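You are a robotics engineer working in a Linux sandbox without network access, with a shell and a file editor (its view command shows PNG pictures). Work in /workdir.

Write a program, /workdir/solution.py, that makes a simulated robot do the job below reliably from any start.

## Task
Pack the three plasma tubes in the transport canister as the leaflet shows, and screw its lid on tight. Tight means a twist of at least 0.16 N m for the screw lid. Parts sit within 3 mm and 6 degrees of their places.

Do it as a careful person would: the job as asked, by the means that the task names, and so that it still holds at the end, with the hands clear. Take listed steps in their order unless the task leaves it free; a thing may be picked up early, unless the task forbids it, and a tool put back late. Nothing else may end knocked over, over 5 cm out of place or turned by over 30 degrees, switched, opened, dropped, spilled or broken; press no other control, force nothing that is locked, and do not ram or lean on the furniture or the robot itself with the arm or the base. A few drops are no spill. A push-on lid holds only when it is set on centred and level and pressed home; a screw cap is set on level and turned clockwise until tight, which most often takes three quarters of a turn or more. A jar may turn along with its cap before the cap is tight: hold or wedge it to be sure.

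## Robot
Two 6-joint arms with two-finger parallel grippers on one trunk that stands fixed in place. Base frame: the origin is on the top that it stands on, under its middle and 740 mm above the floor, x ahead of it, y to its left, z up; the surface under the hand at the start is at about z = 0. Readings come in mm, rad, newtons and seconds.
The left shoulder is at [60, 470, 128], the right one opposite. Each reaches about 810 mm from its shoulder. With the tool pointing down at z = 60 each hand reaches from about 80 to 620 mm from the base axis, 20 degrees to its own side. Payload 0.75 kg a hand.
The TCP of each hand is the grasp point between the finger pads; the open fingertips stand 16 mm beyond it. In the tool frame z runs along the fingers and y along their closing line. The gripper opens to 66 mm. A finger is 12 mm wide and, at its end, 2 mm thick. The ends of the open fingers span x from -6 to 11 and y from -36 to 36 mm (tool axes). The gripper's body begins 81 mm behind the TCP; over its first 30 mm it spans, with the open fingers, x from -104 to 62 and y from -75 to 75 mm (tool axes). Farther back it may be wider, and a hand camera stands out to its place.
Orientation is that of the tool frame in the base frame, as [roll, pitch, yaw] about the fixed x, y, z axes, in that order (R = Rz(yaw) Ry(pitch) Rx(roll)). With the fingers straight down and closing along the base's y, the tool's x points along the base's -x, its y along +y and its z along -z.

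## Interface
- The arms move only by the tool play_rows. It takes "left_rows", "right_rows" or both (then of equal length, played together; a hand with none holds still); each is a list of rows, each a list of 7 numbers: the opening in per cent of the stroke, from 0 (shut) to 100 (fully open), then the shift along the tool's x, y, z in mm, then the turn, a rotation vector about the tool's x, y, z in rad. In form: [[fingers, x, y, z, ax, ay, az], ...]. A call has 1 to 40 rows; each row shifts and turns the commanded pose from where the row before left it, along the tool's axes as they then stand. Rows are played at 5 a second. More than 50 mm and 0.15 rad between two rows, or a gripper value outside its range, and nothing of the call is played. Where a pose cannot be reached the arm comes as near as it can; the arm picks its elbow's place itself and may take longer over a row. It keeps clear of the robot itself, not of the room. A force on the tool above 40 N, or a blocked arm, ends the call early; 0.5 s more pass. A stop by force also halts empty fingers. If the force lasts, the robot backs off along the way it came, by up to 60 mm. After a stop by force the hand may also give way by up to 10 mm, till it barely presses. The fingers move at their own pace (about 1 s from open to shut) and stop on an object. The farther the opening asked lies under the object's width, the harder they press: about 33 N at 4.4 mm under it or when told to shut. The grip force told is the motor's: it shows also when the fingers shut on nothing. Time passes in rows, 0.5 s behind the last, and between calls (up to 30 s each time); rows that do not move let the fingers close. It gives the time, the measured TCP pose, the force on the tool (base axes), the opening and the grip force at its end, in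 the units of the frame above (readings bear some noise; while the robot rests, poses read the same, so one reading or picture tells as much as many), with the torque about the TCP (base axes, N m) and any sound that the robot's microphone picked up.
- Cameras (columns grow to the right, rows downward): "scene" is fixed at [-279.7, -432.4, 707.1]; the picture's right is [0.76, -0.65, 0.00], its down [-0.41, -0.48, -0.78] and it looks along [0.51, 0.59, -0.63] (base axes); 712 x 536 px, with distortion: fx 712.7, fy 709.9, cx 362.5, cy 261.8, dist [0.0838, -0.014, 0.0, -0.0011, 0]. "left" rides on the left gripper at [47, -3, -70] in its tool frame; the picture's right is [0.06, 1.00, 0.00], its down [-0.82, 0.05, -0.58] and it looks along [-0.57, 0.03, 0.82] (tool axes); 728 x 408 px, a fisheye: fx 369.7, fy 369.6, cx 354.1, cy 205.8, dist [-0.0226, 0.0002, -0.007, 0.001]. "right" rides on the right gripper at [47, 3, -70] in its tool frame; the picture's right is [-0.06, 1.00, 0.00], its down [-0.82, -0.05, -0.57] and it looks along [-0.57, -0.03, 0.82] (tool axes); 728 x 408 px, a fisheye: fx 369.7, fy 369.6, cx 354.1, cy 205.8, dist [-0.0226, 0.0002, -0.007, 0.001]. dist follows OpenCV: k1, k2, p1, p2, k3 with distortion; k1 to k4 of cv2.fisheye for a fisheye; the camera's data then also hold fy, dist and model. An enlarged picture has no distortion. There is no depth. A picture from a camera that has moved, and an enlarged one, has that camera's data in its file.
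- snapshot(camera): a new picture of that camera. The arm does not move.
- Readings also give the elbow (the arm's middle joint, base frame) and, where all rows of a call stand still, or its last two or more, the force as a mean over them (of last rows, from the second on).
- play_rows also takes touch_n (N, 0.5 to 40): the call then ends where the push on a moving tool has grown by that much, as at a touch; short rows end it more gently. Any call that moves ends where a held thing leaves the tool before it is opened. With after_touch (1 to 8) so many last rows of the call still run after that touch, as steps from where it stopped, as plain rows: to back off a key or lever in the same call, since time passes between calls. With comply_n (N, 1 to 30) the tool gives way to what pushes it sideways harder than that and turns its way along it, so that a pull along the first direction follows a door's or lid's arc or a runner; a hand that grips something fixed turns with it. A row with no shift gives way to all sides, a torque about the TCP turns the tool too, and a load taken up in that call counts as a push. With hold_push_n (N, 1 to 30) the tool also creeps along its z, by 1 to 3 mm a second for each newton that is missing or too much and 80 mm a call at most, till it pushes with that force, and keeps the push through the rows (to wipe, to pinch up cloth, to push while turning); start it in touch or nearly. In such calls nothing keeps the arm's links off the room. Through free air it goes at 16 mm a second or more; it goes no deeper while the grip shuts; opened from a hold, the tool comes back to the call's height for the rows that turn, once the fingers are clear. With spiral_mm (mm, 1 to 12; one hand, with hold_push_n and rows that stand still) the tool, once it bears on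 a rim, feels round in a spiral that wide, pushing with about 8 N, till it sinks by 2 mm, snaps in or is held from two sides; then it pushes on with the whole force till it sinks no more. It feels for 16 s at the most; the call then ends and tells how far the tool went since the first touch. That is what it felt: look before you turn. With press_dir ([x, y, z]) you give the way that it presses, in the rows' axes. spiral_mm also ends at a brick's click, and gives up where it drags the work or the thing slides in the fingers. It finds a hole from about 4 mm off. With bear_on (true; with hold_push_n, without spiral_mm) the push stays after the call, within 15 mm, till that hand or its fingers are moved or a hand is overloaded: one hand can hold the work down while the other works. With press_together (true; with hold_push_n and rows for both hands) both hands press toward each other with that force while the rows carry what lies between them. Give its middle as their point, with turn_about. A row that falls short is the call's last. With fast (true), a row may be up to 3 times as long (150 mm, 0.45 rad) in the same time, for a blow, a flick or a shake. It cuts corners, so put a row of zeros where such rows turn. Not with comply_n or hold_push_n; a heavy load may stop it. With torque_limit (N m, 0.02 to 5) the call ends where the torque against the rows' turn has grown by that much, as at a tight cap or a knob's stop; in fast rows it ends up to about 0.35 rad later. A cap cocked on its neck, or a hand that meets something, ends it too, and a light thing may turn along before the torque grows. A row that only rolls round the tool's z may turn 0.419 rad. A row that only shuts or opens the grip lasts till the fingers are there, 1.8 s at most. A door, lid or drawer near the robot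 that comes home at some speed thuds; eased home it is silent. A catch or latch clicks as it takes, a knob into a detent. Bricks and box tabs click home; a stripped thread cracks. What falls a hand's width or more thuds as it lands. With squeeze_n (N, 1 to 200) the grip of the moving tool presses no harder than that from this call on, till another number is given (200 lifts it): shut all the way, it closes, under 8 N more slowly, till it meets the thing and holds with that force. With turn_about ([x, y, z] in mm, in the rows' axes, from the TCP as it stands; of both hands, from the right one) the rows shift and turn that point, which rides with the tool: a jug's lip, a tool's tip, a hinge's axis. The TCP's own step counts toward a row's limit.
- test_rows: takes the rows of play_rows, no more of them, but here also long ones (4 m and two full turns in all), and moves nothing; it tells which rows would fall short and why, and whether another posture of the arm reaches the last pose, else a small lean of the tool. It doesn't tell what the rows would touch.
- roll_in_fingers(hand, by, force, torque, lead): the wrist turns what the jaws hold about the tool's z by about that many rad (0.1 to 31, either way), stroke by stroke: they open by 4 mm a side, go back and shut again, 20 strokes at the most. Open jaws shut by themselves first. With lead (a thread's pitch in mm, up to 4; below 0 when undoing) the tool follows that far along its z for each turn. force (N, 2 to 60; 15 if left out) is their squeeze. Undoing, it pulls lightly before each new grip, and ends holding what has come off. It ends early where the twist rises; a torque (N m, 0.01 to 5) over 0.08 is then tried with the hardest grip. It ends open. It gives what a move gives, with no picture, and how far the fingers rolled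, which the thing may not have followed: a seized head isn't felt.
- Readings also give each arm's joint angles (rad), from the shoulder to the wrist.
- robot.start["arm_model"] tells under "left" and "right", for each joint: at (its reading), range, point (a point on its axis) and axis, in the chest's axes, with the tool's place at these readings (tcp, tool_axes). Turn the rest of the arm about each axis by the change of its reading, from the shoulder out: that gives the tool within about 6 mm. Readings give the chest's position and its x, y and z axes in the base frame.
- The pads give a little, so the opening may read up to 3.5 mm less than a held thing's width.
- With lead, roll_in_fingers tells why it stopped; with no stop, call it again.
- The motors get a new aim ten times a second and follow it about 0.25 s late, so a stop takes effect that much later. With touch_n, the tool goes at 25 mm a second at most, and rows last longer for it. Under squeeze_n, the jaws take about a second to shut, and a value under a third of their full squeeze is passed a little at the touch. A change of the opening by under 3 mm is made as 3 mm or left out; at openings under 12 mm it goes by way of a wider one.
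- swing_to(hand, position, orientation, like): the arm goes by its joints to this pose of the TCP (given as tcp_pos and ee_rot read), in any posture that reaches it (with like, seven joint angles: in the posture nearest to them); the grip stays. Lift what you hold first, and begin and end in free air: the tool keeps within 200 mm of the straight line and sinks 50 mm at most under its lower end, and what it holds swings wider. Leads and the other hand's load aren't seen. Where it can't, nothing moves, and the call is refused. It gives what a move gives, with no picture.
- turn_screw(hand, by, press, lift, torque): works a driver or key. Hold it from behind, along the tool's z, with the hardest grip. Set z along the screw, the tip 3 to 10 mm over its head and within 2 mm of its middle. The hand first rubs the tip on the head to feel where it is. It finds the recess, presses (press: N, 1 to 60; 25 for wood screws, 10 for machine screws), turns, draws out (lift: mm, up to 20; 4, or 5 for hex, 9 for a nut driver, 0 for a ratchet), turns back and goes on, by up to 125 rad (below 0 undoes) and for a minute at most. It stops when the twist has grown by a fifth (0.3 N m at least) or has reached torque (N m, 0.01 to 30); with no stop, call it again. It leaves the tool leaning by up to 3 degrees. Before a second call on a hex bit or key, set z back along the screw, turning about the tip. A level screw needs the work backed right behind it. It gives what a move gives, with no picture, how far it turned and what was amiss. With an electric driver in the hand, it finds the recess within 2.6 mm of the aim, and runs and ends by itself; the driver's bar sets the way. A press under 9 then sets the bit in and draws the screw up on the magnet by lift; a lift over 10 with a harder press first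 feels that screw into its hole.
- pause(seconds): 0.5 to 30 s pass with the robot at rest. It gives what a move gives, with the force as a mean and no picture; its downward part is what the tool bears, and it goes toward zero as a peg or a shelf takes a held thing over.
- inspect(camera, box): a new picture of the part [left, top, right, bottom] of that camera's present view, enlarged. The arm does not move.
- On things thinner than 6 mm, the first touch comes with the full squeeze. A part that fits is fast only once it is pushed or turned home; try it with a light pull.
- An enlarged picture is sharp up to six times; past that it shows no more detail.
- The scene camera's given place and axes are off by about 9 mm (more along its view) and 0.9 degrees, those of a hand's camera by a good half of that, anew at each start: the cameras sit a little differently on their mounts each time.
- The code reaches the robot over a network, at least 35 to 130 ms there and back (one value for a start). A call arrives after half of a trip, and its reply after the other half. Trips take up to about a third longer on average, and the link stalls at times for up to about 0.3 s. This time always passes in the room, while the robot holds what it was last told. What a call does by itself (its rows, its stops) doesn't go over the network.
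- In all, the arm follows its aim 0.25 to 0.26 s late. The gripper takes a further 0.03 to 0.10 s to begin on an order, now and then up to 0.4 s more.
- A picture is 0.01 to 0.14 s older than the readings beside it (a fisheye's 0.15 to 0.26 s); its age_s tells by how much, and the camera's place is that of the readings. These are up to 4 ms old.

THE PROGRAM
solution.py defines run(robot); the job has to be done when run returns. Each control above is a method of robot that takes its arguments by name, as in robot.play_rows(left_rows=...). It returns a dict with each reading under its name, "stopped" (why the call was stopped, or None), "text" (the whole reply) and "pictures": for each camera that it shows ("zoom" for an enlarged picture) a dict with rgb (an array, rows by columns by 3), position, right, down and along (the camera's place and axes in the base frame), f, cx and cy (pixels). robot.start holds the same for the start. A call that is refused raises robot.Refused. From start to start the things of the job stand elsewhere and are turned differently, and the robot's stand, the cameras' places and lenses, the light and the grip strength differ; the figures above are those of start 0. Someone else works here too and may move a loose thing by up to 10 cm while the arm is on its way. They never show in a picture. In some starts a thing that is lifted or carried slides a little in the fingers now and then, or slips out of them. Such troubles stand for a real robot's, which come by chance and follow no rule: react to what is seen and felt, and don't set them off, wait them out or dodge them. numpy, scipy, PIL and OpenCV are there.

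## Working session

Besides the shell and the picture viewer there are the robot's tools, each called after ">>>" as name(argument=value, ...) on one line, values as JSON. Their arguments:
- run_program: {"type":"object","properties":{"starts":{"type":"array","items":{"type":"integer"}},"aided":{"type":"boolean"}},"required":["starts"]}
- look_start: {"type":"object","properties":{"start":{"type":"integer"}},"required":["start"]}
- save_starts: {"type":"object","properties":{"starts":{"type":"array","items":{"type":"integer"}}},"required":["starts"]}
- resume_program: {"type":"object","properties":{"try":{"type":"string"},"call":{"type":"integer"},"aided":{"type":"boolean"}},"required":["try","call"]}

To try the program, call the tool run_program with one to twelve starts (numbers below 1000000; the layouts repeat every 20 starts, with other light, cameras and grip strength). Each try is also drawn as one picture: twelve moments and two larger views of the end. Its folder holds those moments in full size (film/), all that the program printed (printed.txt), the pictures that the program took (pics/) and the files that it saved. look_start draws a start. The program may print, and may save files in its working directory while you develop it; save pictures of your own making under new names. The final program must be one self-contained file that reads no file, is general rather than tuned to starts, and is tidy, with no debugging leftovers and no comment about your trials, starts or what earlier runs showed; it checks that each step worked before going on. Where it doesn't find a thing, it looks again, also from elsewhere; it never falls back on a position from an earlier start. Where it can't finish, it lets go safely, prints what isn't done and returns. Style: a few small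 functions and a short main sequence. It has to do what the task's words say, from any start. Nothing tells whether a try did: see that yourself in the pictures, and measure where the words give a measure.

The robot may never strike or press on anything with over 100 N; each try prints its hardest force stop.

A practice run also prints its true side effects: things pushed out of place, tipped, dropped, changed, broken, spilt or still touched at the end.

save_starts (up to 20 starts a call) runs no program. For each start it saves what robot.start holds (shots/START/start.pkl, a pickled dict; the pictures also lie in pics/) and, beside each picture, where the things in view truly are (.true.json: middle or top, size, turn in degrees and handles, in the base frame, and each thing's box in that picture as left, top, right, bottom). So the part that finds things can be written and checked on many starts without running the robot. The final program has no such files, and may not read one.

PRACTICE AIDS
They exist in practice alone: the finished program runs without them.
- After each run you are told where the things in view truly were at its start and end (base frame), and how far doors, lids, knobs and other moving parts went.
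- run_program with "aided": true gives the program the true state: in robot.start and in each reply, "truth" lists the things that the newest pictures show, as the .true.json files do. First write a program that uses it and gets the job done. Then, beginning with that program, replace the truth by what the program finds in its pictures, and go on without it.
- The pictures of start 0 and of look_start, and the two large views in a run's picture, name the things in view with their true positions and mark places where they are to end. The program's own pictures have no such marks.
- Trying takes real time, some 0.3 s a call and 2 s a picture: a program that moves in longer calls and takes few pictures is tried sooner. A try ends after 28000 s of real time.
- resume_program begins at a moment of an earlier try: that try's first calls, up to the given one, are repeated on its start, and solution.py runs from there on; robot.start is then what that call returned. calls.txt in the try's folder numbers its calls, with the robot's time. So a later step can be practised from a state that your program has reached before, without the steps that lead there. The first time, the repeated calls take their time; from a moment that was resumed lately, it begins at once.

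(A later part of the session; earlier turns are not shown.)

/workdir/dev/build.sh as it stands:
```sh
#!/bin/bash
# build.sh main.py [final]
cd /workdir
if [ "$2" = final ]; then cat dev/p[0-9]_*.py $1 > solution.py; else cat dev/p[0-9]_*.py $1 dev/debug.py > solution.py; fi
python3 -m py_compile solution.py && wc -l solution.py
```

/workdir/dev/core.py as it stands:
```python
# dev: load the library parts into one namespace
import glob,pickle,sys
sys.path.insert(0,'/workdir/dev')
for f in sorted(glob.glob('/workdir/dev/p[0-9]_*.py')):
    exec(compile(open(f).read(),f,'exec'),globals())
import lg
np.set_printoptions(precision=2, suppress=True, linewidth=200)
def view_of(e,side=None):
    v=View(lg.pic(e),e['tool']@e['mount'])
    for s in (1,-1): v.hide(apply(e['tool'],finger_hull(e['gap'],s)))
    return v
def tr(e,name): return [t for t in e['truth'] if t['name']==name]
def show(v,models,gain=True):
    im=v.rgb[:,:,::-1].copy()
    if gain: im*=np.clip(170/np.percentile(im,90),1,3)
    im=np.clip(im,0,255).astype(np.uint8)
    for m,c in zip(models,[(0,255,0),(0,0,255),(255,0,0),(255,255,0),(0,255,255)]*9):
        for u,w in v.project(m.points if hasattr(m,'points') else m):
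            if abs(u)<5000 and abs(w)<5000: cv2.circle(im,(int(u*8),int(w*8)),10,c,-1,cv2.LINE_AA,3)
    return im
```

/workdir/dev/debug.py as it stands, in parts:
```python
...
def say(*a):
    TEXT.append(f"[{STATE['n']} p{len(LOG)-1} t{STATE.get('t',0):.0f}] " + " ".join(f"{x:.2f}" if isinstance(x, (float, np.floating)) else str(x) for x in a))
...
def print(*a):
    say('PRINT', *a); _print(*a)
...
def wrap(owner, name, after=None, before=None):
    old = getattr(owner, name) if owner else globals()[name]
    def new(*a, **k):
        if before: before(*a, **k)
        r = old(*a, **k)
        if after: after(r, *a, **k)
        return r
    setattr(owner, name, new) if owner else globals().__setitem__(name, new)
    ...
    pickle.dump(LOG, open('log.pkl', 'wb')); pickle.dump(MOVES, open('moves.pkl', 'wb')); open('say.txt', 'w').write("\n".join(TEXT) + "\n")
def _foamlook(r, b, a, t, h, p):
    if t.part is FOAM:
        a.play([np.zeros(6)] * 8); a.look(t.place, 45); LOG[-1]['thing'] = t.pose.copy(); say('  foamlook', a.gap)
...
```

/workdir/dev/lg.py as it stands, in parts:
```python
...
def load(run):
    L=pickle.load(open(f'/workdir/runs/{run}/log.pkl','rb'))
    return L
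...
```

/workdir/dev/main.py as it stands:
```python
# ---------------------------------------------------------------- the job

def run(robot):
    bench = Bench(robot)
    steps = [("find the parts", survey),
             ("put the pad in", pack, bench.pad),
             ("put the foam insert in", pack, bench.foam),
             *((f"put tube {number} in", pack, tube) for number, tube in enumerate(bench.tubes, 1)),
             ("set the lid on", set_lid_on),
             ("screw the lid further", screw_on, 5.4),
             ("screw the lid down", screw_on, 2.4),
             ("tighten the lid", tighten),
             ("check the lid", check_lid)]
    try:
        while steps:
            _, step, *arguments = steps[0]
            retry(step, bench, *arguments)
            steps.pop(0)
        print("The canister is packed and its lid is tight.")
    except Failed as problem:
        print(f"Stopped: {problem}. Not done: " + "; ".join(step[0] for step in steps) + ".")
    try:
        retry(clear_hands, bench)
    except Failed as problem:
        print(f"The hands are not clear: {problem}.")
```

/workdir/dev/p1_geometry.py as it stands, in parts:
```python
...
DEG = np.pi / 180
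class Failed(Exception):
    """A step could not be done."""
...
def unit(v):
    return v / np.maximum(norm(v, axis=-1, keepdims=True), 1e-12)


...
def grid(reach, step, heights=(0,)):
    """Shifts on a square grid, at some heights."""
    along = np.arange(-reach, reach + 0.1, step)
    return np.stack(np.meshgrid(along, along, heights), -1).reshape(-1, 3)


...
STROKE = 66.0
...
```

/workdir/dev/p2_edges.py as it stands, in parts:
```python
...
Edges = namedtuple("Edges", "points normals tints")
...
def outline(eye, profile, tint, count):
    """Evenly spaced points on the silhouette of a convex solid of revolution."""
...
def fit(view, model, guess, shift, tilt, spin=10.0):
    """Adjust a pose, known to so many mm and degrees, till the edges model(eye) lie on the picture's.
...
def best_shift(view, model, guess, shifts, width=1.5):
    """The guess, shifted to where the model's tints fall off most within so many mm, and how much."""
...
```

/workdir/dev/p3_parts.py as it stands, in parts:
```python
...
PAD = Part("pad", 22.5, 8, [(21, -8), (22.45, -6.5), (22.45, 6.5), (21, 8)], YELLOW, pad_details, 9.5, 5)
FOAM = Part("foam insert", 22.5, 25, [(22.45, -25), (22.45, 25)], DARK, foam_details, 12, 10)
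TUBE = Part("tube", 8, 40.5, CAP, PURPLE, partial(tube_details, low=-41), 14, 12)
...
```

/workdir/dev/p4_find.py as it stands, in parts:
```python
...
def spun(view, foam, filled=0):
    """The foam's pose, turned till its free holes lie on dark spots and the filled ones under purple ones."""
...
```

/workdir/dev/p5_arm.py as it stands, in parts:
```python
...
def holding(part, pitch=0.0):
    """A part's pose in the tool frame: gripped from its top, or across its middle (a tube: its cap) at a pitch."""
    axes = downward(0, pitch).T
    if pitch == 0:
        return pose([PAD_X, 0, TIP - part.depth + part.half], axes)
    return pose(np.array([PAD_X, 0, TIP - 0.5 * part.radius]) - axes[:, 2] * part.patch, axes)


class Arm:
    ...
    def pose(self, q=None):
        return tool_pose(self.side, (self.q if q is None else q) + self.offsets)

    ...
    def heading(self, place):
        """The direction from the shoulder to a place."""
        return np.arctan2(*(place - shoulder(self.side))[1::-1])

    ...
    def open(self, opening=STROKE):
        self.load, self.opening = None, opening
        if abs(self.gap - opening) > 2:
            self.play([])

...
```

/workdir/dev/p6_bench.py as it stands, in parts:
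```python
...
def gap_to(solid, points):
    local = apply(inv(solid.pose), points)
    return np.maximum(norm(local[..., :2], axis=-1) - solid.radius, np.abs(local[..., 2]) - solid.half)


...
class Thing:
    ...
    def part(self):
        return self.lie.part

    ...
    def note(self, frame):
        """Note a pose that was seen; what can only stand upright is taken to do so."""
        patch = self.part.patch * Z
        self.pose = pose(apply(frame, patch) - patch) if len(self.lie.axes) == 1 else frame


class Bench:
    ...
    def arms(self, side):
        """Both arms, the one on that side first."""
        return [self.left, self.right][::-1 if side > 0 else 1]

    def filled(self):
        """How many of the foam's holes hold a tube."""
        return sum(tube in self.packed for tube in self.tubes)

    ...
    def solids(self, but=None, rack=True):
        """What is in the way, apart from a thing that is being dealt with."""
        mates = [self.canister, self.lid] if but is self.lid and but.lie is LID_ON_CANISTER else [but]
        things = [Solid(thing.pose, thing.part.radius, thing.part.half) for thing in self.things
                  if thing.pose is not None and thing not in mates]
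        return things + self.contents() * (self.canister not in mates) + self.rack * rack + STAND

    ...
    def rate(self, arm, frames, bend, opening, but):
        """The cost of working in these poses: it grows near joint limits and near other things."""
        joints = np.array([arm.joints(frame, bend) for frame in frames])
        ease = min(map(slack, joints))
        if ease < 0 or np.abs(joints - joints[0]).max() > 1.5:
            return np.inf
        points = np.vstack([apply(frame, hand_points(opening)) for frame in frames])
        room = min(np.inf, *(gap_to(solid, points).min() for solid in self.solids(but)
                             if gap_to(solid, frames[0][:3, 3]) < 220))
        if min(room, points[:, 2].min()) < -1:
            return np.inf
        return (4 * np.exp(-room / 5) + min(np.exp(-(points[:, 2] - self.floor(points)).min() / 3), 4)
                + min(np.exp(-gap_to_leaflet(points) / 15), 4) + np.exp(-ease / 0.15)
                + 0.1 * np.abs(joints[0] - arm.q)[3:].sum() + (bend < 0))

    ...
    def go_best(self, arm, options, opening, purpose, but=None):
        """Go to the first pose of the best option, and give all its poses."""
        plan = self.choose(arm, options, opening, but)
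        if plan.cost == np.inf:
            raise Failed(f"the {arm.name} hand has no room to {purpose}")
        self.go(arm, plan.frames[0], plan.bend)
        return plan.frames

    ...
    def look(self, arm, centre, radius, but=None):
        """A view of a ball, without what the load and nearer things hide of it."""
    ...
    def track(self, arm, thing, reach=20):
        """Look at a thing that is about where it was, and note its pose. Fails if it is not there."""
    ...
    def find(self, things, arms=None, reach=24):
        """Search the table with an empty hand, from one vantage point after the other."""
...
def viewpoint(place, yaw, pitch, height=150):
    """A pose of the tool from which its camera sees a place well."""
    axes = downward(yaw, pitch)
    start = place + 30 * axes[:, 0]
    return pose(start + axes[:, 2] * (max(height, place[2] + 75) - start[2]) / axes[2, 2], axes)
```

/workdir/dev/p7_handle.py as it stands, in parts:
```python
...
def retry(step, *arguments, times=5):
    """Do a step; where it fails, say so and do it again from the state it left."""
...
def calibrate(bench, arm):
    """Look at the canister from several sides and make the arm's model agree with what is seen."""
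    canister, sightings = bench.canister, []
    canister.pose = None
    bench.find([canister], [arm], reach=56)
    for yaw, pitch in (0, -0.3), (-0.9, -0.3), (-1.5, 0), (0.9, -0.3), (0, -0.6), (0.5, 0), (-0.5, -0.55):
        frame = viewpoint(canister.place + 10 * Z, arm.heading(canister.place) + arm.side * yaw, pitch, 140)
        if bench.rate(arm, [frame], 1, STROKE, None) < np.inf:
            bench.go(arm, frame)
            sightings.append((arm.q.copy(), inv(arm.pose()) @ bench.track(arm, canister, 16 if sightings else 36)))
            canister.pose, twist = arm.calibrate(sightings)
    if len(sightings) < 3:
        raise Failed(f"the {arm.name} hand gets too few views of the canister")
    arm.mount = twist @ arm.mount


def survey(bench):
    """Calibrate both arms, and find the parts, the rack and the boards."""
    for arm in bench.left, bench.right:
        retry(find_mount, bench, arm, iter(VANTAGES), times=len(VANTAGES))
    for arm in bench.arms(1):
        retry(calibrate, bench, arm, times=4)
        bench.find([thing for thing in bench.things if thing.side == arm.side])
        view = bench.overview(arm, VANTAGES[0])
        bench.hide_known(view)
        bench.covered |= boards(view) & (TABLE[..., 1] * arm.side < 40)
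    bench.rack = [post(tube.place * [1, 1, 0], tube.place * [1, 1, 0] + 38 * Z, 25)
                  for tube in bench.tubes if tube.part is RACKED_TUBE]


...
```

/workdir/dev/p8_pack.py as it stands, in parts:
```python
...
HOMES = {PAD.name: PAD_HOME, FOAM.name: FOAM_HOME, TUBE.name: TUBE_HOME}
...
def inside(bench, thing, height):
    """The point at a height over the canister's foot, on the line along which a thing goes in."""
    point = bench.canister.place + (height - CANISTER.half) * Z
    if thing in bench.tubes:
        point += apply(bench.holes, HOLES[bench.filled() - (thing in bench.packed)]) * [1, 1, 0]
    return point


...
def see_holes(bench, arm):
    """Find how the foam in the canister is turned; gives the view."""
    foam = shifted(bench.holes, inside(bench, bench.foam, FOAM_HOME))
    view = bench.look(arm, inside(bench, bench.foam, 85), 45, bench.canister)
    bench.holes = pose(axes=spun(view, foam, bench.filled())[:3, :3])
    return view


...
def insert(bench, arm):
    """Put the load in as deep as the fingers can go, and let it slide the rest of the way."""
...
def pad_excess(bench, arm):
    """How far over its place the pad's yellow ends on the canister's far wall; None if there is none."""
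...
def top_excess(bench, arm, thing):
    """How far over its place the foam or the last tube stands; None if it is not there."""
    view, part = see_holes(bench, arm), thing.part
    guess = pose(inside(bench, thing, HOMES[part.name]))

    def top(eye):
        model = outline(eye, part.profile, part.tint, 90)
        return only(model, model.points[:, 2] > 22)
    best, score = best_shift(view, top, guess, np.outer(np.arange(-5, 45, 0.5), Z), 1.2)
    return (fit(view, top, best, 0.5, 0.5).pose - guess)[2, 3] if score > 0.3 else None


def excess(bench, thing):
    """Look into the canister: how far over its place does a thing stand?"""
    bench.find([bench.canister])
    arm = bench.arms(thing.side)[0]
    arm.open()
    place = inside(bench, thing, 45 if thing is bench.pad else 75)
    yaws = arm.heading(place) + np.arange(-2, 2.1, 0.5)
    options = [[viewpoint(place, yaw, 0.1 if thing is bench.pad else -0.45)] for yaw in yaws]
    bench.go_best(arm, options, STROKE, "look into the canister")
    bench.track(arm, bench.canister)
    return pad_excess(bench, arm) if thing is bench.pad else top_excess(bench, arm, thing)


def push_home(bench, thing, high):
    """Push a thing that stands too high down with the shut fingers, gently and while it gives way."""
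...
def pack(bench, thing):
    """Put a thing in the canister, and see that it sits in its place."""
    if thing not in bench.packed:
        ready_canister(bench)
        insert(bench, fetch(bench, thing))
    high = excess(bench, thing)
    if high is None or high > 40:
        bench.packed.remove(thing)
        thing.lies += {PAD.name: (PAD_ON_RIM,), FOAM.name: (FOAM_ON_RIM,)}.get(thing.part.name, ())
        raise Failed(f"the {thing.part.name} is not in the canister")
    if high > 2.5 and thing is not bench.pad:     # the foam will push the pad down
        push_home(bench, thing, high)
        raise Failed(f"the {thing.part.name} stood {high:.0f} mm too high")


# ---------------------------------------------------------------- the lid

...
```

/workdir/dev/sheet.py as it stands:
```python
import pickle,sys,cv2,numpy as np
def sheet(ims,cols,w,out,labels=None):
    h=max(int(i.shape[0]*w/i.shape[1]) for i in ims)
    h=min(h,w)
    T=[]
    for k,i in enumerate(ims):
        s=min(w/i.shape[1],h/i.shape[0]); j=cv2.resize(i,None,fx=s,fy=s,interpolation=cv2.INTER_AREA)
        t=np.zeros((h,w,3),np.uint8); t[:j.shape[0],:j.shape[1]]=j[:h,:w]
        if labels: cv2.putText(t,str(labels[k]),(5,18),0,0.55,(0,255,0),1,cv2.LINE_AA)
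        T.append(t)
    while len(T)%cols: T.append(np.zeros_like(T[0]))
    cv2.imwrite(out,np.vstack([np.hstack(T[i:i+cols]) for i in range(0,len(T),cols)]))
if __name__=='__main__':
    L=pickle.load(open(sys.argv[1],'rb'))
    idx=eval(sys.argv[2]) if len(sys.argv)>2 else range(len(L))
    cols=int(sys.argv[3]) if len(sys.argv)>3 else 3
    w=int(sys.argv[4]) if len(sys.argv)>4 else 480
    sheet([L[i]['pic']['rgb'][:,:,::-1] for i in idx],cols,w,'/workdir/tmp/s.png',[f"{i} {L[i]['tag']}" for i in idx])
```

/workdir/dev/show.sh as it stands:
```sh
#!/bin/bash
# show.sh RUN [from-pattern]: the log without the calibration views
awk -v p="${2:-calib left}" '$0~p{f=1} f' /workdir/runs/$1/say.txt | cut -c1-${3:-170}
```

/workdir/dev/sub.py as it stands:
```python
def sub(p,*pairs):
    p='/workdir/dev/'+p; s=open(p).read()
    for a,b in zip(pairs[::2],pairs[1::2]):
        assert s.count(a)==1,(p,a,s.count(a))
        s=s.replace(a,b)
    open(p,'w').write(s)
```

```bash
cd /workdir && dev/show.sh 026_start36 "STEP foam" 170 | head -60
```

```text
[92 p34 t142] STEP foam insert pack
[96 p35 t150]   see foam insert [262.2 227.   22.6] ax[ 0.01 -0.    1.  ] 0.98 1.00  T[269.0, 235.0, 25.0] t0 y-66.0
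[100 p35 t156]   gripped left foam insert gap 38.50 cost 1.77 bend 1 off [-0.98  0.22 -1.  ] q [ 0.88  0.04  2.14 -0.06  0.97 -2.4 ]
[102 p36 t158]   foamlook 31.80
[106 p37 t163]   load [ 5.6  0.1 29.4] ax[ 0.01 -0.   -1.  ] 0.98 0.80 gap 31.10
[107 p38 t163]   see canister [127.9  -3.9  27.6] ax[0. 0. 1.] 0.96 1.00  T[141.0, 2.0, 31.0] t0 y-104.0
[112 p38 t169]   hover [-0.27 -0.13 40.18]
[113 p38 t172]   lowered [-0.7   0.04 -0.4 ] [0.5, -4.6, 5.5]
[119 p39 t180]   see canister [126.6  -5.4  28.7] ax[0.01 0.01 1.  ] 0.85 0.61  T[139.0, -1.0, 31.0] t0 y-103.0
[120 p40 t180]   holes 54.00
[120 p40 t180]   excess foam insert -0.73 T[139.0, 0.0, 45.0] t0 y-89.0
[120 p40 t180] STEP tube pack
[123 p41 t185]   see tube [ 86.8 156.4  47.2] ax[-0.02 -0.01  1.  ] 0.97 1.00  T[95.0, 160.0, 51.0] t0 y-82.0
[128 p41 t191]   gripped left tube gap 14.70 cost 0.29 bend 1 off [ 0.43 -0.69 -0.84] q [ 1.5  -0.03  2.08 -0.07  1.09 -1.38]
[133 p42 t198]   load [ 3.3 -0.1 40. ] ax[ 0.01  0.01 -1.  ] 0.91 0.71 gap 14.70
[134 p43 t198]   see canister [126.7  -5.7  28.9] ax[-0.    0.02  1.  ] 0.88 0.56  T[139.0, -1.0, 31.0] t0 y-103.0
[135 p44 t198]   holes 60.00
[139 p44 t203]   hover [ 0.04 -0.05 37.33]
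[140 p44 t206]   lowered [ 0.19 -0.31  0.17] [0.7, -4.2, 5.4]
[145 p45 t212]   see canister [126.6  -4.3  29.9] ax[0.01 0.02 1.  ] 0.84 0.58  T[139.0, -1.0, 31.0] t0 y-103.0
[146 p46 t212]   holes 54.00
[146 p46 t212]   excess tube -1.72 T[146.0, 10.0, 61.0] t0 y-43.0
[146 p46 t212] STEP tube pack
[149 p47 t218]   see tube [126.9 161.   47. ] ax[-0.02 -0.01  1.  ] 0.96 1.00  T[135.0, 165.0, 51.0] t0 y-82.0
[153 p47 t223]   gripped left tube gap 14.70 cost 0.43 bend 1 off [ 0.19  0.88 -0.6 ] q [ 1.37 -0.03  2.08 -0.07  1.09 -1.51]
[158 p48 t230]   load [ 2.7  0.7 40.6] ax[ 0.01 -0.02 -1.  ] 0.94 0.71 gap 14.70
[159 p49 t230]   see canister [126.5  -6.5  29. ] ax[0.01 0.02 1.  ] 0.87 0.54  T[139.0, -1.0, 31.0] t0 y-103.0
[160 p50 t230]   holes 56.00
[166 p50 t236]   hover [-0.97 -0.19 38.64]
[167 p50 t239]   lowered [-0.05 -0.03 -0.58] [0.2, -3.9, 6.3]
[172 p51 t245]   see canister [127.3  -4.7  29.8] ax[0.02 0.01 1.  ] 0.82 0.59  T[139.0, -1.0, 31.0] t0 y-103.0
[173 p52 t245]   holes 78.00
[173 p52 t245]   excess tube None T[127.0, 1.0, 61.0] t0 y-104.0
[173 p52 t245] PRINT the tube is not in the canister; trying again
[180 p55 t264]   see tube [182.8 138.   13.8] ax[1.   0.05 0.04] 0.30 0.95  T[174.0, 171.0, 51.0] t0 y-82.0
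[183 p56 t273] Traceback (most recent call last):
  File "solution.py", line 1576, in run
    _run(Spy(robot))
    ~~~~^^^^^^^^^^^^
  File "solution.py", line 1489, in run
    retry(step, bench, *arguments)
    ~~~~~^^^^^^^^^^^^^^^^^^^^^^^^^
  File "solution.py", line 1536, in new
    r = old(*a, **k)
  File "solution.py", line 961, in retry
    return step(*arguments)
  File "solution.py", line 1323, in pack
    insert(bench, fetch(bench, thing))
                  ~~~~~^^^^^^^^^^^^^^
  File "solution.py", line 1152, in fetch
    bench.find([thing])
    ~~~~~~~~~~^^^^^^^^^
  File "solution.py", line 939, in find
    self.examine(arm, thing, lie, spot, yaws, reach)
    ~~~~~~~~~~~~^^^^^^^^^^^^^^^^^^^^^^^^^^^^^^^^^^^^
  File "solution.py", line 908, in examine
    plan = self.choose(arm, options, STROKE)
  File "solution.py", line 830, in choose
    return min((Plan(self.rate(arm, frames, bend, opening, but), frames, bend)
                for frames in options for bend in (1, -1)), key=lambda plan: plan.cost)
```

```bash
cd /workdir && python3 dev/lg.py 026_start36 "36 37 44 46 50 52" 2 700 1
```

```text
Traceback (most recent call last):
  File "/workdir/dev/lg.py", line 23, in <module>
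    idx=eval(sys.argv[2]) if len(sys.argv)>2 else range(len(L))
        ~~~~^^^^^^^^^^^^^
  File "<string>", line 1
    36 37 44 46 50 52
       ^^
SyntaxError: invalid syntax
```

View /workdir/tmp/s.png

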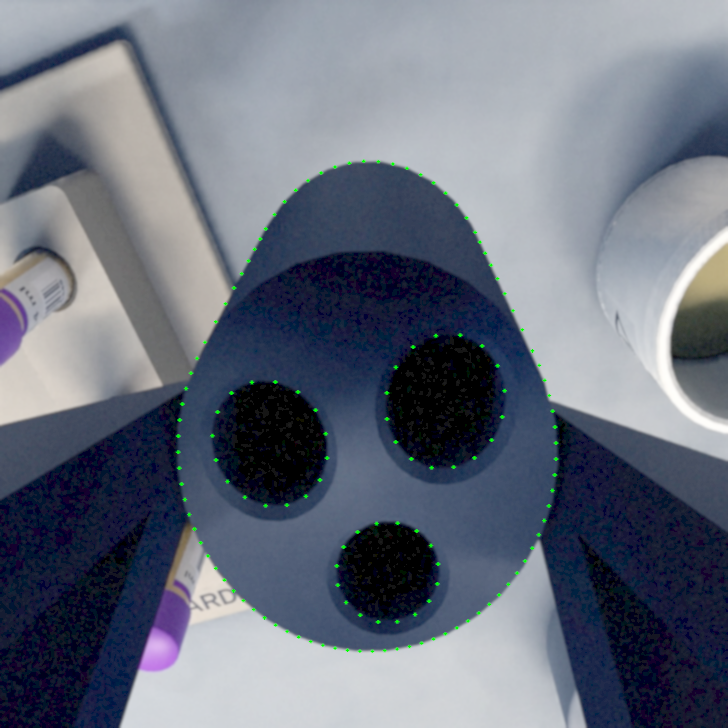

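```bash
cd /workdir && python3 dev/lg.py 026_start36 "[36,37,44,46,50,52]" 3 560 1
```

```text
(no output)
```

View /workdir/tmp/s.png

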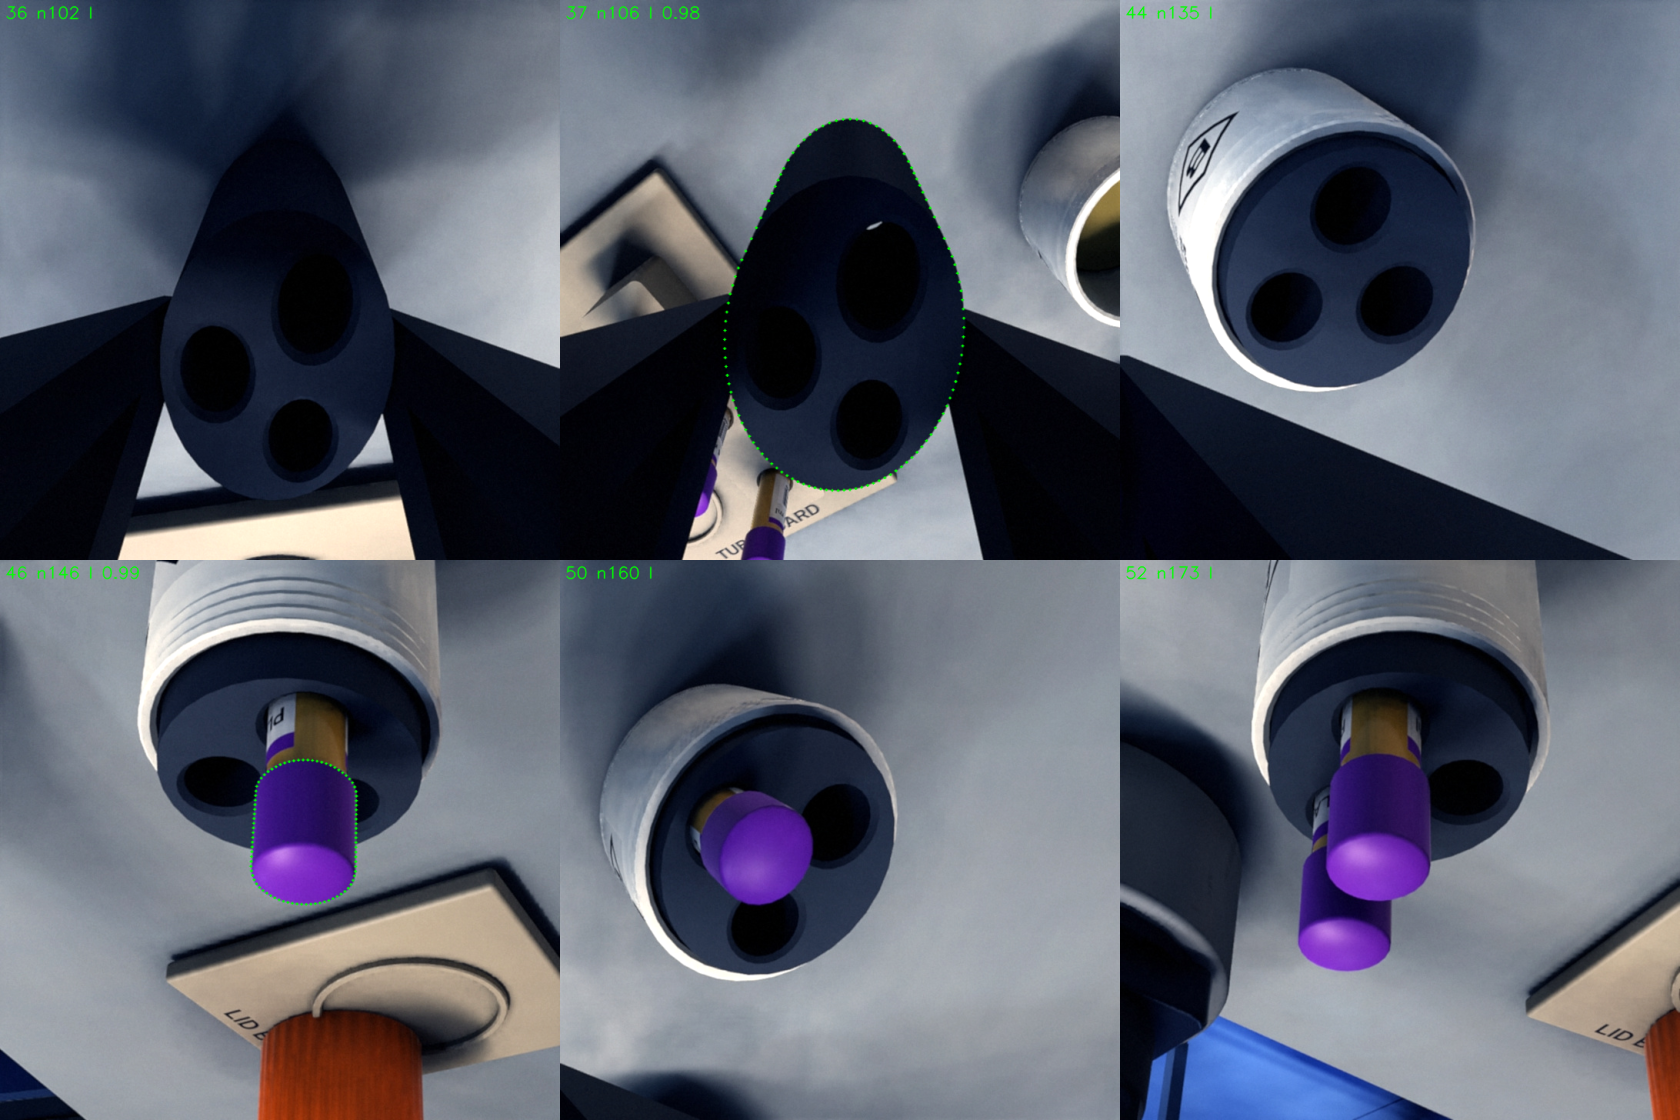

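```bash
cd /workdir && cat > tmp/sq2.py <<'E'
exec(open('/workdir/dev/core.py').read())
L=lg.load('026_start36')
e=L[36]; print('expected',(inv(e['tool'])@e['thing'])[:3,3], e['gap'])
for i in (36,37):
  e=L[i]; v=view_of(e); g=e['tool']@holding(FOAM); out=[]
  def model(eye,S):
    m=outline(inv(S)@eye,FOAM.profile,FOAM.tint,120)
    return Edges(m.points@S, unit(m.normals@inv(S)), m.tints)
  for sx in (1,1.03,1.06,1.09):
    for sz in (1,1.03,1.06,1.09):
      for sy in (0.68,0.69,0.70,0.72,0.74,.76):
        m=partial(model,S=np.diag([sx,sy,sz])); f=fit(v,m,g,3,3,1); out.append((f.share,sx,sy,sz,(inv(e['tool'])@f.pose)[:3,2:].T.ravel()))
  out.sort(key=lambda o:-o[0])
  for o in out[:6]: print('%.3f'%o[0],o[1:5])
E
python3 tmp/sq2.py
```

```text
expected [ 4.24  0.78 27.9 ] 31.8
0.831 (1.03, 0.72, 1.06, array([-0.  , -0.  , -1.  ,  2.96,  0.12, 30.25]))
0.816 (1.06, 0.72, 1, array([-0.  , -0.  , -1.  ,  2.59,  0.12, 29.43]))
0.814 (1, 0.69, 1, array([-0.  , -0.  , -1.  ,  4.42,  0.04, 26.18]))
0.811 (1.09, 0.74, 1, array([-0.01, -0.  , -1.  ,  1.52,  0.15, 31.37]))
0.808 (1, 0.7, 1.03, array([-0.  , -0.  , -1.  ,  4.06,  0.06, 27.6 ]))
0.805 (1, 0.72, 1.09, array([-0.  , -0.  , -1.  ,  3.36,  0.08, 30.42]))
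0.978 (1, 0.69, 1, array([ 0.01, -0.  , -1.  ,  5.59,  0.05, 29.39]))
0.978 (1, 0.69, 1.03, array([ 0.01, -0.  , -1.  ,  5.54,  0.06, 30.15]))
0.977 (1.06, 0.74, 1.06, array([ 0.01, -0.  , -1.  ,  3.19,  0.17, 35.48]))
0.977 (1, 0.69, 1.06, array([ 0.02, -0.  , -1.  ,  5.48,  0.07, 30.91]))
0.977 (1.03, 0.72, 1.03, array([ 0.01, -0.  , -1.  ,  4.25,  0.13, 32.68]))
0.976 (1.06, 0.74, 1.03, array([ 0.  , -0.  , -1.  ,  3.23,  0.18, 34.72]))
```

```bash
cd /workdir && cat > tmp/e1.py <<'E'
import sys; sys.path.insert(0,'/workdir/dev')
from sub import sub
sub('p3_parts.py','foam_details, 12, 10)','foam_details, 12, 8)')
sub('p6_bench.py','''        room = min(np.inf, *(gap_to(solid, points).min() for solid in self.solids(but)
                             if gap_to(solid, frames[0][:3, 3]) < 220))
''','''        room = min((gap_to(solid, points).min() for solid in self.solids(but)
                    if gap_to(solid, frames[0][:3, 3]) < 220), default=np.inf)
''')
sub('p8_pack.py','''    """Find how the foam in the canister is turned; gives the view."""
''','''    """Find how the foam in the canister is turned."""
''','''    bench.holes = pose(axes=spun(view, foam, bench.filled())[:3, :3])
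    return view
''','''    bench.holes = pose(axes=spun(view, foam, bench.filled())[:3, :3])
''','''    view, part = see_holes(bench, arm), thing.part
    guess = pose(inside(bench, thing, HOMES[part.name]))
''','''    view, part = bench.look(arm, inside(bench, thing, 90), 50, bench.canister), thing.part
    guess = pose(inside(bench, thing, HOMES[part.name]))
''','''    best, score = best_shift(view, top, guess, np.outer(np.arange(-5, 45, 0.5), Z), 1.2)
''','''    best, score = best_shift(view, top, guess, grid(1, 1, np.arange(-5, 45, 0.5)), 1.2)
''','''    """Look into the canister: how far over its place does a thing stand?"""
    bench.find([bench.canister])
    arm = bench.arms(thing.side)[0]
    arm.open()
    place = inside(bench, thing, 45 if thing is bench.pad else 75)
    yaws = arm.heading(place) + np.arange(-2, 2.1, 0.5)
    options = [[viewpoint(place, yaw, 0.1 if thing is bench.pad else -0.45)] for yaw in yaws]
    bench.go_best(arm, options, STROKE, "look into the canister")
    bench.track(arm, bench.canister)
    return pad_excess(bench, arm) if thing is bench.pad else top_excess(bench, arm, thing)
''','''    """Look into the canister, again from elsewhere if need be: how far over its place does a thing stand?"""
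    bench.find([bench.canister])
    arm = bench.arms(thing.side)[0]
    arm.open()
    place = inside(bench, thing, 45 if thing is bench.pad else 75)
    facing = np.arctan2(*(bench.canister.place - place)[1::-1]) if thing in bench.tubes else arm.heading(place)
    for turns in (0, -0.3, 0.3, -0.9, 0.9), (-0.6, 0.6, -1.3, 1.3):
        options = [[viewpoint(place, facing + yaw, pitch)] for yaw in turns
                   for pitch in ((0.1,) if thing is bench.pad else (-0.45, -0.3))]
        bench.go_best(arm, options, STROKE, "look into the canister")
        bench.track(arm, bench.canister)
        high = pad_excess(bench, arm) if thing is bench.pad else top_excess(bench, arm, thing)
        if high is not None:
            return high
    return None
''','''    if high > 2.5 and thing is not bench.pad:     # the foam will push the pad down
        push_home(bench, thing, high)
        raise Failed(f"the {thing.part.name} stood {high:.0f} mm too high")
''','''    if high > 2.5 and thing is not bench.pad:     # the foam will push the pad down
        push_home(bench, thing, high)
        raise Failed(f"the {thing.part.name} stood {high:.0f} mm too high")
    if thing is bench.foam:
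        see_holes(bench, bench.arms(thing.side)[0])
''')
s=open('/workdir/dev/debug.py').read(); s=s[:s.index('def _foamlook')]; open('/workdir/dev/debug.py','w').write(s)
E
python3 tmp/e1.py && dev/build.sh dev/main.py
```

```text
1586 solution.py
```

>>> run_program(starts=[36], aided=true)

```text
start 36: the program ran to its end; ended at 504 s after 331 calls; force stops 0; side effects: none; picture: runs/027_start36/film.png
truly, at the start (base frame, mm): transport canister middle [140.0, 2.0, 31.0], turned -104.0 degrees; absorbent pad middle [85.0, 229.0, 18.0], turned -82.0 degrees; foam insert middle [269.0, 235.0, 25.0], turned -66.0 degrees; plasma tube middle [95.0, 160.0, 51.0], turned -82.0 degrees; plasma tube middle [135.0, 165.0, 51.0], turned -82.0 degrees; plasma tube middle [174.0, 171.0, 51.0], turned -82.0 degrees; screw lid middle [89.0, -220.0, 41.0], turned -30.0 degrees; canister leaflet middle [383.0, -36.0, 133.0], turned -96.0 degrees; tube board middle [124.0, 204.0, 19.0], turned -82.0 degrees; lid board middle [114.0, -198.0, 7.0], turned -76.0 degrees
truly, at the end (base frame, mm): transport canister middle [141.0, -4.0, 31.0], turned -156.0 degrees; absorbent pad middle [142.0, -4.0, 12.0], turned -118.0 degrees; foam insert middle [142.0, -3.0, 45.0], turned -146.0 degrees; plasma tube middle [136.0, -14.0, 61.0], turned -162.0 degrees; plasma tube middle [154.0, -3.0, 61.0], turned -90.0 degrees; plasma tube middle [134.0, 7.0, 61.0], turned 150.0 degrees; screw lid middle [141.0, -4.0, 80.0], turned 104.0 degrees; lid board middle [123.0, -197.0, 7.0], turned -88.0 degrees; tube board middle [124.0, 204.0, 19.0], turned -82.0 degrees; canister leaflet middle [383.0, -36.0, 133.0], turned -96.0 degrees
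the lid lies differently; trying again
The canister is packed and its lid is tight.
```

```bash
cd /workdir && dev/show.sh 027_start36 "STEP foam" 400 | head -90
```

```text
[90 p34 t138] STEP foam insert pack
[94 p35 t145]   see foam insert [262.  227.6  23.7] ax[0.01 0.   1.  ] 0.96 1.00  T[269.0, 235.0, 25.0] t0 y-66.0
[100 p35 t153]   gripped left foam insert gap 40.60 cost 1.76 bend 1 off [-1.06  0.08 -1.56] q [ 0.88  0.04  2.14 -0.07  0.96 -2.13]
[104 p36 t158]   load [ 4.1  0.1 27.6] ax[-0. -0. -1.] 1.00 0.79 gap 32.50
[105 p37 t158]   see canister [127.1  -4.   28.5] ax[0. 0. 1.] 0.95 1.00  T[140.0, 2.0, 31.0] t0 y-104.0
[111 p37 t165]   hover [ 0.28  1.04 34.67]
[112 p37 t167]   lowered [ 0.51 -0.22 -0.25] [0.3, -2.5, 5.0]
[118 p38 t176]   see canister [126.9  -5.4  29.4] ax[0.01 0.01 1.  ] 0.86 0.61  T[139.0, -1.0, 31.0] t0 y-104.0
[119 p39 t176]   excess foam insert 0.64 T[139.0, 0.0, 45.0] t0 y-90.0
[120 p40 t176]   holes 58.00
[120 p40 t176] STEP tube pack
[123 p41 t181]   see tube [126.5 161.6  47.3] ax[-0.03 -0.01  1.  ] 0.96 1.00  T[135.0, 165.0, 51.0] t0 y-82.0
[127 p41 t186]   gripped left tube gap 14.70 cost 0.32 bend 1 off [-0.06  0.59 -1.09] q [ 1.37 -0.03  2.08 -0.07  1.09 -1.51]
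[132 p42 t193]   load [ 3.4  0.7 39.8] ax[ 0.01 -0.02 -1.  ] 0.90 0.71 gap 14.70
[133 p43 t193]   see canister [126.4  -5.7  29.7] ax[-0.    0.02  1.  ] 0.88 0.60  T[139.0, -1.0, 31.0] t0 y-104.0
[134 p44 t193]   holes 54.00
[137 p44 t196]   hover [ 0.29  0.34 37.81]
[138 p44 t199]   lowered [ 0.29  0.1  -0.04] [-0.1, -3.9, 5.2]
[143 p45 t205]   see canister [126.6  -5.3  29.2] ax[0.   0.01 1.  ] 0.86 0.47  T[139.0, -1.0, 31.0] t0 y-104.0
[144 p46 t205]   excess tube -2.30 T[147.0, 10.0, 61.0] t0 y-38.0
[144 p46 t205] STEP tube pack
[147 p47 t209]   see tube [165.7 168.1  47.7] ax[-0.   -0.02  1.  ] 0.88 1.00  T[174.0, 171.0, 51.0] t0 y-82.0
[152 p47 t215]   gripped left tube gap 14.30 cost 0.29 bend 1 off [-0.14  0.07 -0.75] q [ 1.24 -0.01  2.05 -0.07  1.09 -0.59]
[157 p48 t223]   load [ 1.9  0.  41.3] ax[ 0.01  0.   -1.  ] 0.88 0.71 gap 14.30
[158 p49 t223]   see canister [126.5  -6.   28.9] ax[0.01 0.01 1.  ] 0.90 0.55  T[139.0, -1.0, 31.0] t0 y-104.0
[159 p50 t223]   holes 54.00
[165 p50 t229]   hover [ 0.24  0.38 38.56]
[166 p50 t232]   lowered [-0.67  0.07  0.28] [0.3, -2.9, 5.7]
[171 p51 t240]   see canister [125.5  -5.3  29.4] ax[-0.    0.01  1.  ] 0.85 0.63  T[139.0, -1.0, 31.0] t0 y-104.0
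[172 p52 t240]   excess tube -1.41 T[127.0, 0.0, 61.0] t0 y-158.0
[172 p52 t240] STEP tube pack
[175 p53 t245]   see tube [ 84.2 158.3  47.4] ax[ 0.03 -0.02  1.  ] 0.86 1.00  T[95.0, 160.0, 51.0] t0 y-82.0
[180 p53 t251]   gripped left tube gap 14.70 cost 0.22 bend 1 off [-0.19  1.22 -2.11] q [ 1.48 -0.03  2.08 -0.07  1.09  0.69]
[185 p54 t258]   load [ 1.7 -0.5 39. ] ax[ 0.02  0.02 -1.  ] 0.77 0.72 gap 14.70
[186 p55 t258]   see canister [126.   -5.3  28.9] ax[0. 0. 1.] 0.89 0.56  T[139.0, -1.0, 31.0] t0 y-104.0
[187 p56 t258]   holes 52.00
[193 p56 t265]   hover [-0.89  0.54 34.85]
[194 p56 t267]   lowered [-0.35  0.1  -1.93] [-0.2, -3.6, 4.6]
[199 p57 t276]   see canister [125.5  -5.4  27.8] ax[ 0.01 -0.    1.  ] 0.90 0.62  T[139.0, 0.0, 31.0] t0 y-104.0
[200 p58 t276]   excess tube 0.60 T[144.0, -10.0, 61.0] t0 y-110.0
[200 p58 t276] STEP set_lid_on
[205 p59 t292]   see lid [  91.2 -222.6   37.9] ax[0.01 0.01 1.  ] 0.94 1.00  T[89.0, -220.0, 41.0] t0 y-30.0
[211 p59 t299]   gripped right lid gap 58.80 cost 1.07 bend 1 off [1.39 0.91 0.68] q [ 1.43 -0.16  2.34  0.03  0.97  0.69]
[217 p59 t308]   pried
[222 p60 t318]   load [ 6.  -0.3 20.2] ax[ 0.01  0.02 -1.  ] 0.87 0.80 gap 59.10
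[223 p61 t318]   see canister [142.9  -1.3  28.4] ax[ 0.01 -0.    1.  ] 0.89 0.61  T[139.0, 0.0, 31.0] t0 y-104.0
[229 p61 t325]   hover [ 0.66 -0.15  6.92]
[230 p61 t326]   lowered [-0.17 -0.27  0.13] [1.7, 2.8, 7.2]
[235 p61 t340] STEP screw_on
[239 p62 t351]   see lid [142.2  -1.7  81.2] ax[-0.01 -0.    1.  ] 0.95 1.00  T[138.0, 0.0, 83.0] t0 y-153.0
[244 p62 t358]   gripped right lid gap 58.40 cost 0.67 bend 1 off [ 0.59 -0.93 -0.22] q [ 1.4   0.43  1.38  0.02  1.33 -2.56]
[249 p62 t371] STEP screw_on
[251 p63 t379]   see lid [142.4  -3.7  78.8] ax[-0. -0.  1.] 0.94 1.00  T[139.0, -2.0, 80.0] t0 y-102.0
[256 p63 t385]   gripped right lid gap 58.80 cost 0.43 bend 1 off [-0.92 -0.38 -0.64] q [ 1.4   0.44  1.37  0.02  1.33 -1.15]
[260 p63 t393] STEP tighten
[260 p63 t393]   tightening right 1.09 1 0.10 0.30
[264 p64 t401]   see lid [140.8  -8.7  75.6] ax[0.01 0.01 1.  ] 0.97 1.00  T[137.0, -3.0, 80.0] t0 y121.0
[274 p65 t415]   see lid [124.   -9.3  77.5] ax[ 0. -0.  1.] 0.96 1.00  T[137.0, -4.0, 80.0] t0 y121.0
[281 p65 t426] PRINT the lid lies differently; trying again
[281 p65 t426]   tightening right 0.37 1 0.10 0.30
[285 p66 t430]   see lid [141.4  -9.5  75.4] ax[0.01 0.   1.  ] 0.99 0.89  T[137.0, -4.0, 80.0] t0 y121.0
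[292 p67 t441]   see lid [127.2  -8.5  77.9] ax[0. 0. 1.] 0.98 1.00  T[140.0, -3.0, 80.0] t0 y121.0
[298 p67 t448]   gripped left lid gap 58.80 cost 0.10 bend 1 off [-0.1  -1.24 -0.71] q [ 1.43  0.49  1.26 -0.07  1.38  0.03]
[320 p67 t481]   twist 0.46 [0.01, 0.05, 0.19, 0.27, 0.27, 0.28, 0.34, 0.33, 0.33, 0.33, 0.09, -0.06, 0.37, 0.36, 0.37, 0.51, 0.08]
[327 p67 t492] STEP check_lid
[330 p68 t497]   see lid [146.3  -6.3  77.8] ax[-0.  0.  1.] 0.97 1.00  T[141.0, -4.0, 80.0] t0 y104.0
[330 p68 t497] PRINT The canister is packed and its lid is tight.
[330 p68 t497] STEP clear_hands
[331 p68 t504] END real 695.75
```

View /workdir/runs/027_start36/film.png

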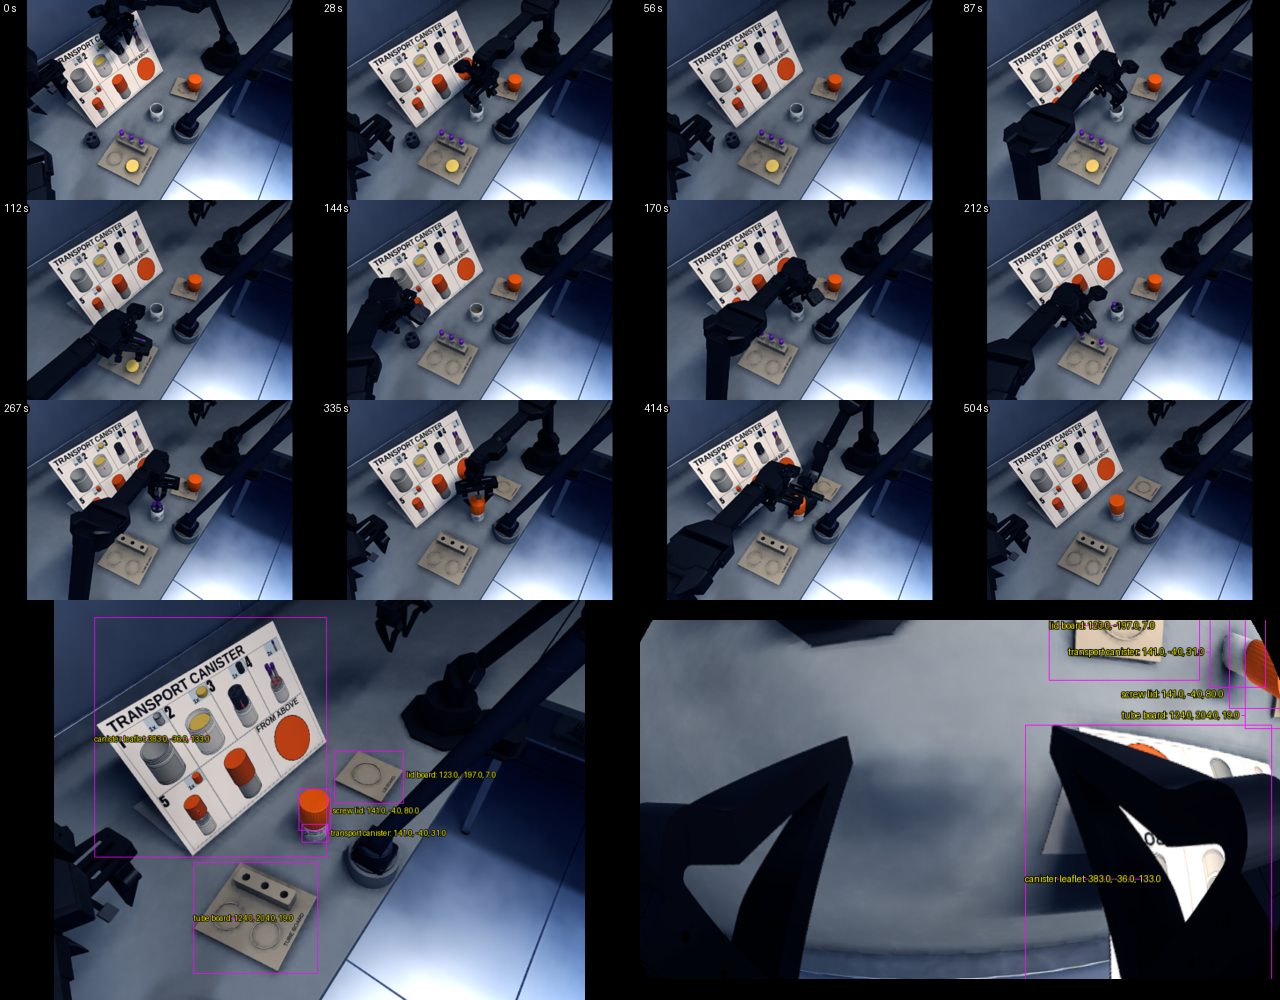

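```bash
cd /workdir && cat > tmp/e1.py <<'E'
import sys; sys.path.insert(0,'/workdir/dev')
from sub import sub
sub('p7_handle.py','''    """Look at the canister from several sides and make the arm's model agree with what is seen."""
''','''    """Look at the canister from several sides and make the arm's model agree with that; gives its place."""
''','''    arm.mount = twist @ arm.mount

''','''    arm.mount = twist @ arm.mount
    return canister.place


def agree(bench, places):
    """Correct the first joints, so that both arms see the canister in the same place."""
    if norm(places[0] - places[1]) < 30:
        bench.canister.note(pose(np.mean(places, 0)))
        for arm, place in zip(bench.arms(1), places):
            arm.offsets[0] += arm.side * (arm.heading(bench.canister.place) - arm.heading(place))

''','''    for arm in bench.arms(1):
        retry(calibrate, bench, arm, times=4)
        bench.find(''','''    agree(bench, [retry(calibrate, bench, arm, times=4) for arm in bench.arms(1)])
    for arm in bench.arms(-1):
        bench.find(''')
E
python3 tmp/e1.py && cat >> dev/debug.py <<'E'
wrap(None, 'agree', lambda r, b, p: say('agree', p[0] - p[1], b.left.offsets[0] / DEG, b.right.offsets[0] / DEG))
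E
dev/build.sh dev/main.py
```

```text
1596 solution.py
```

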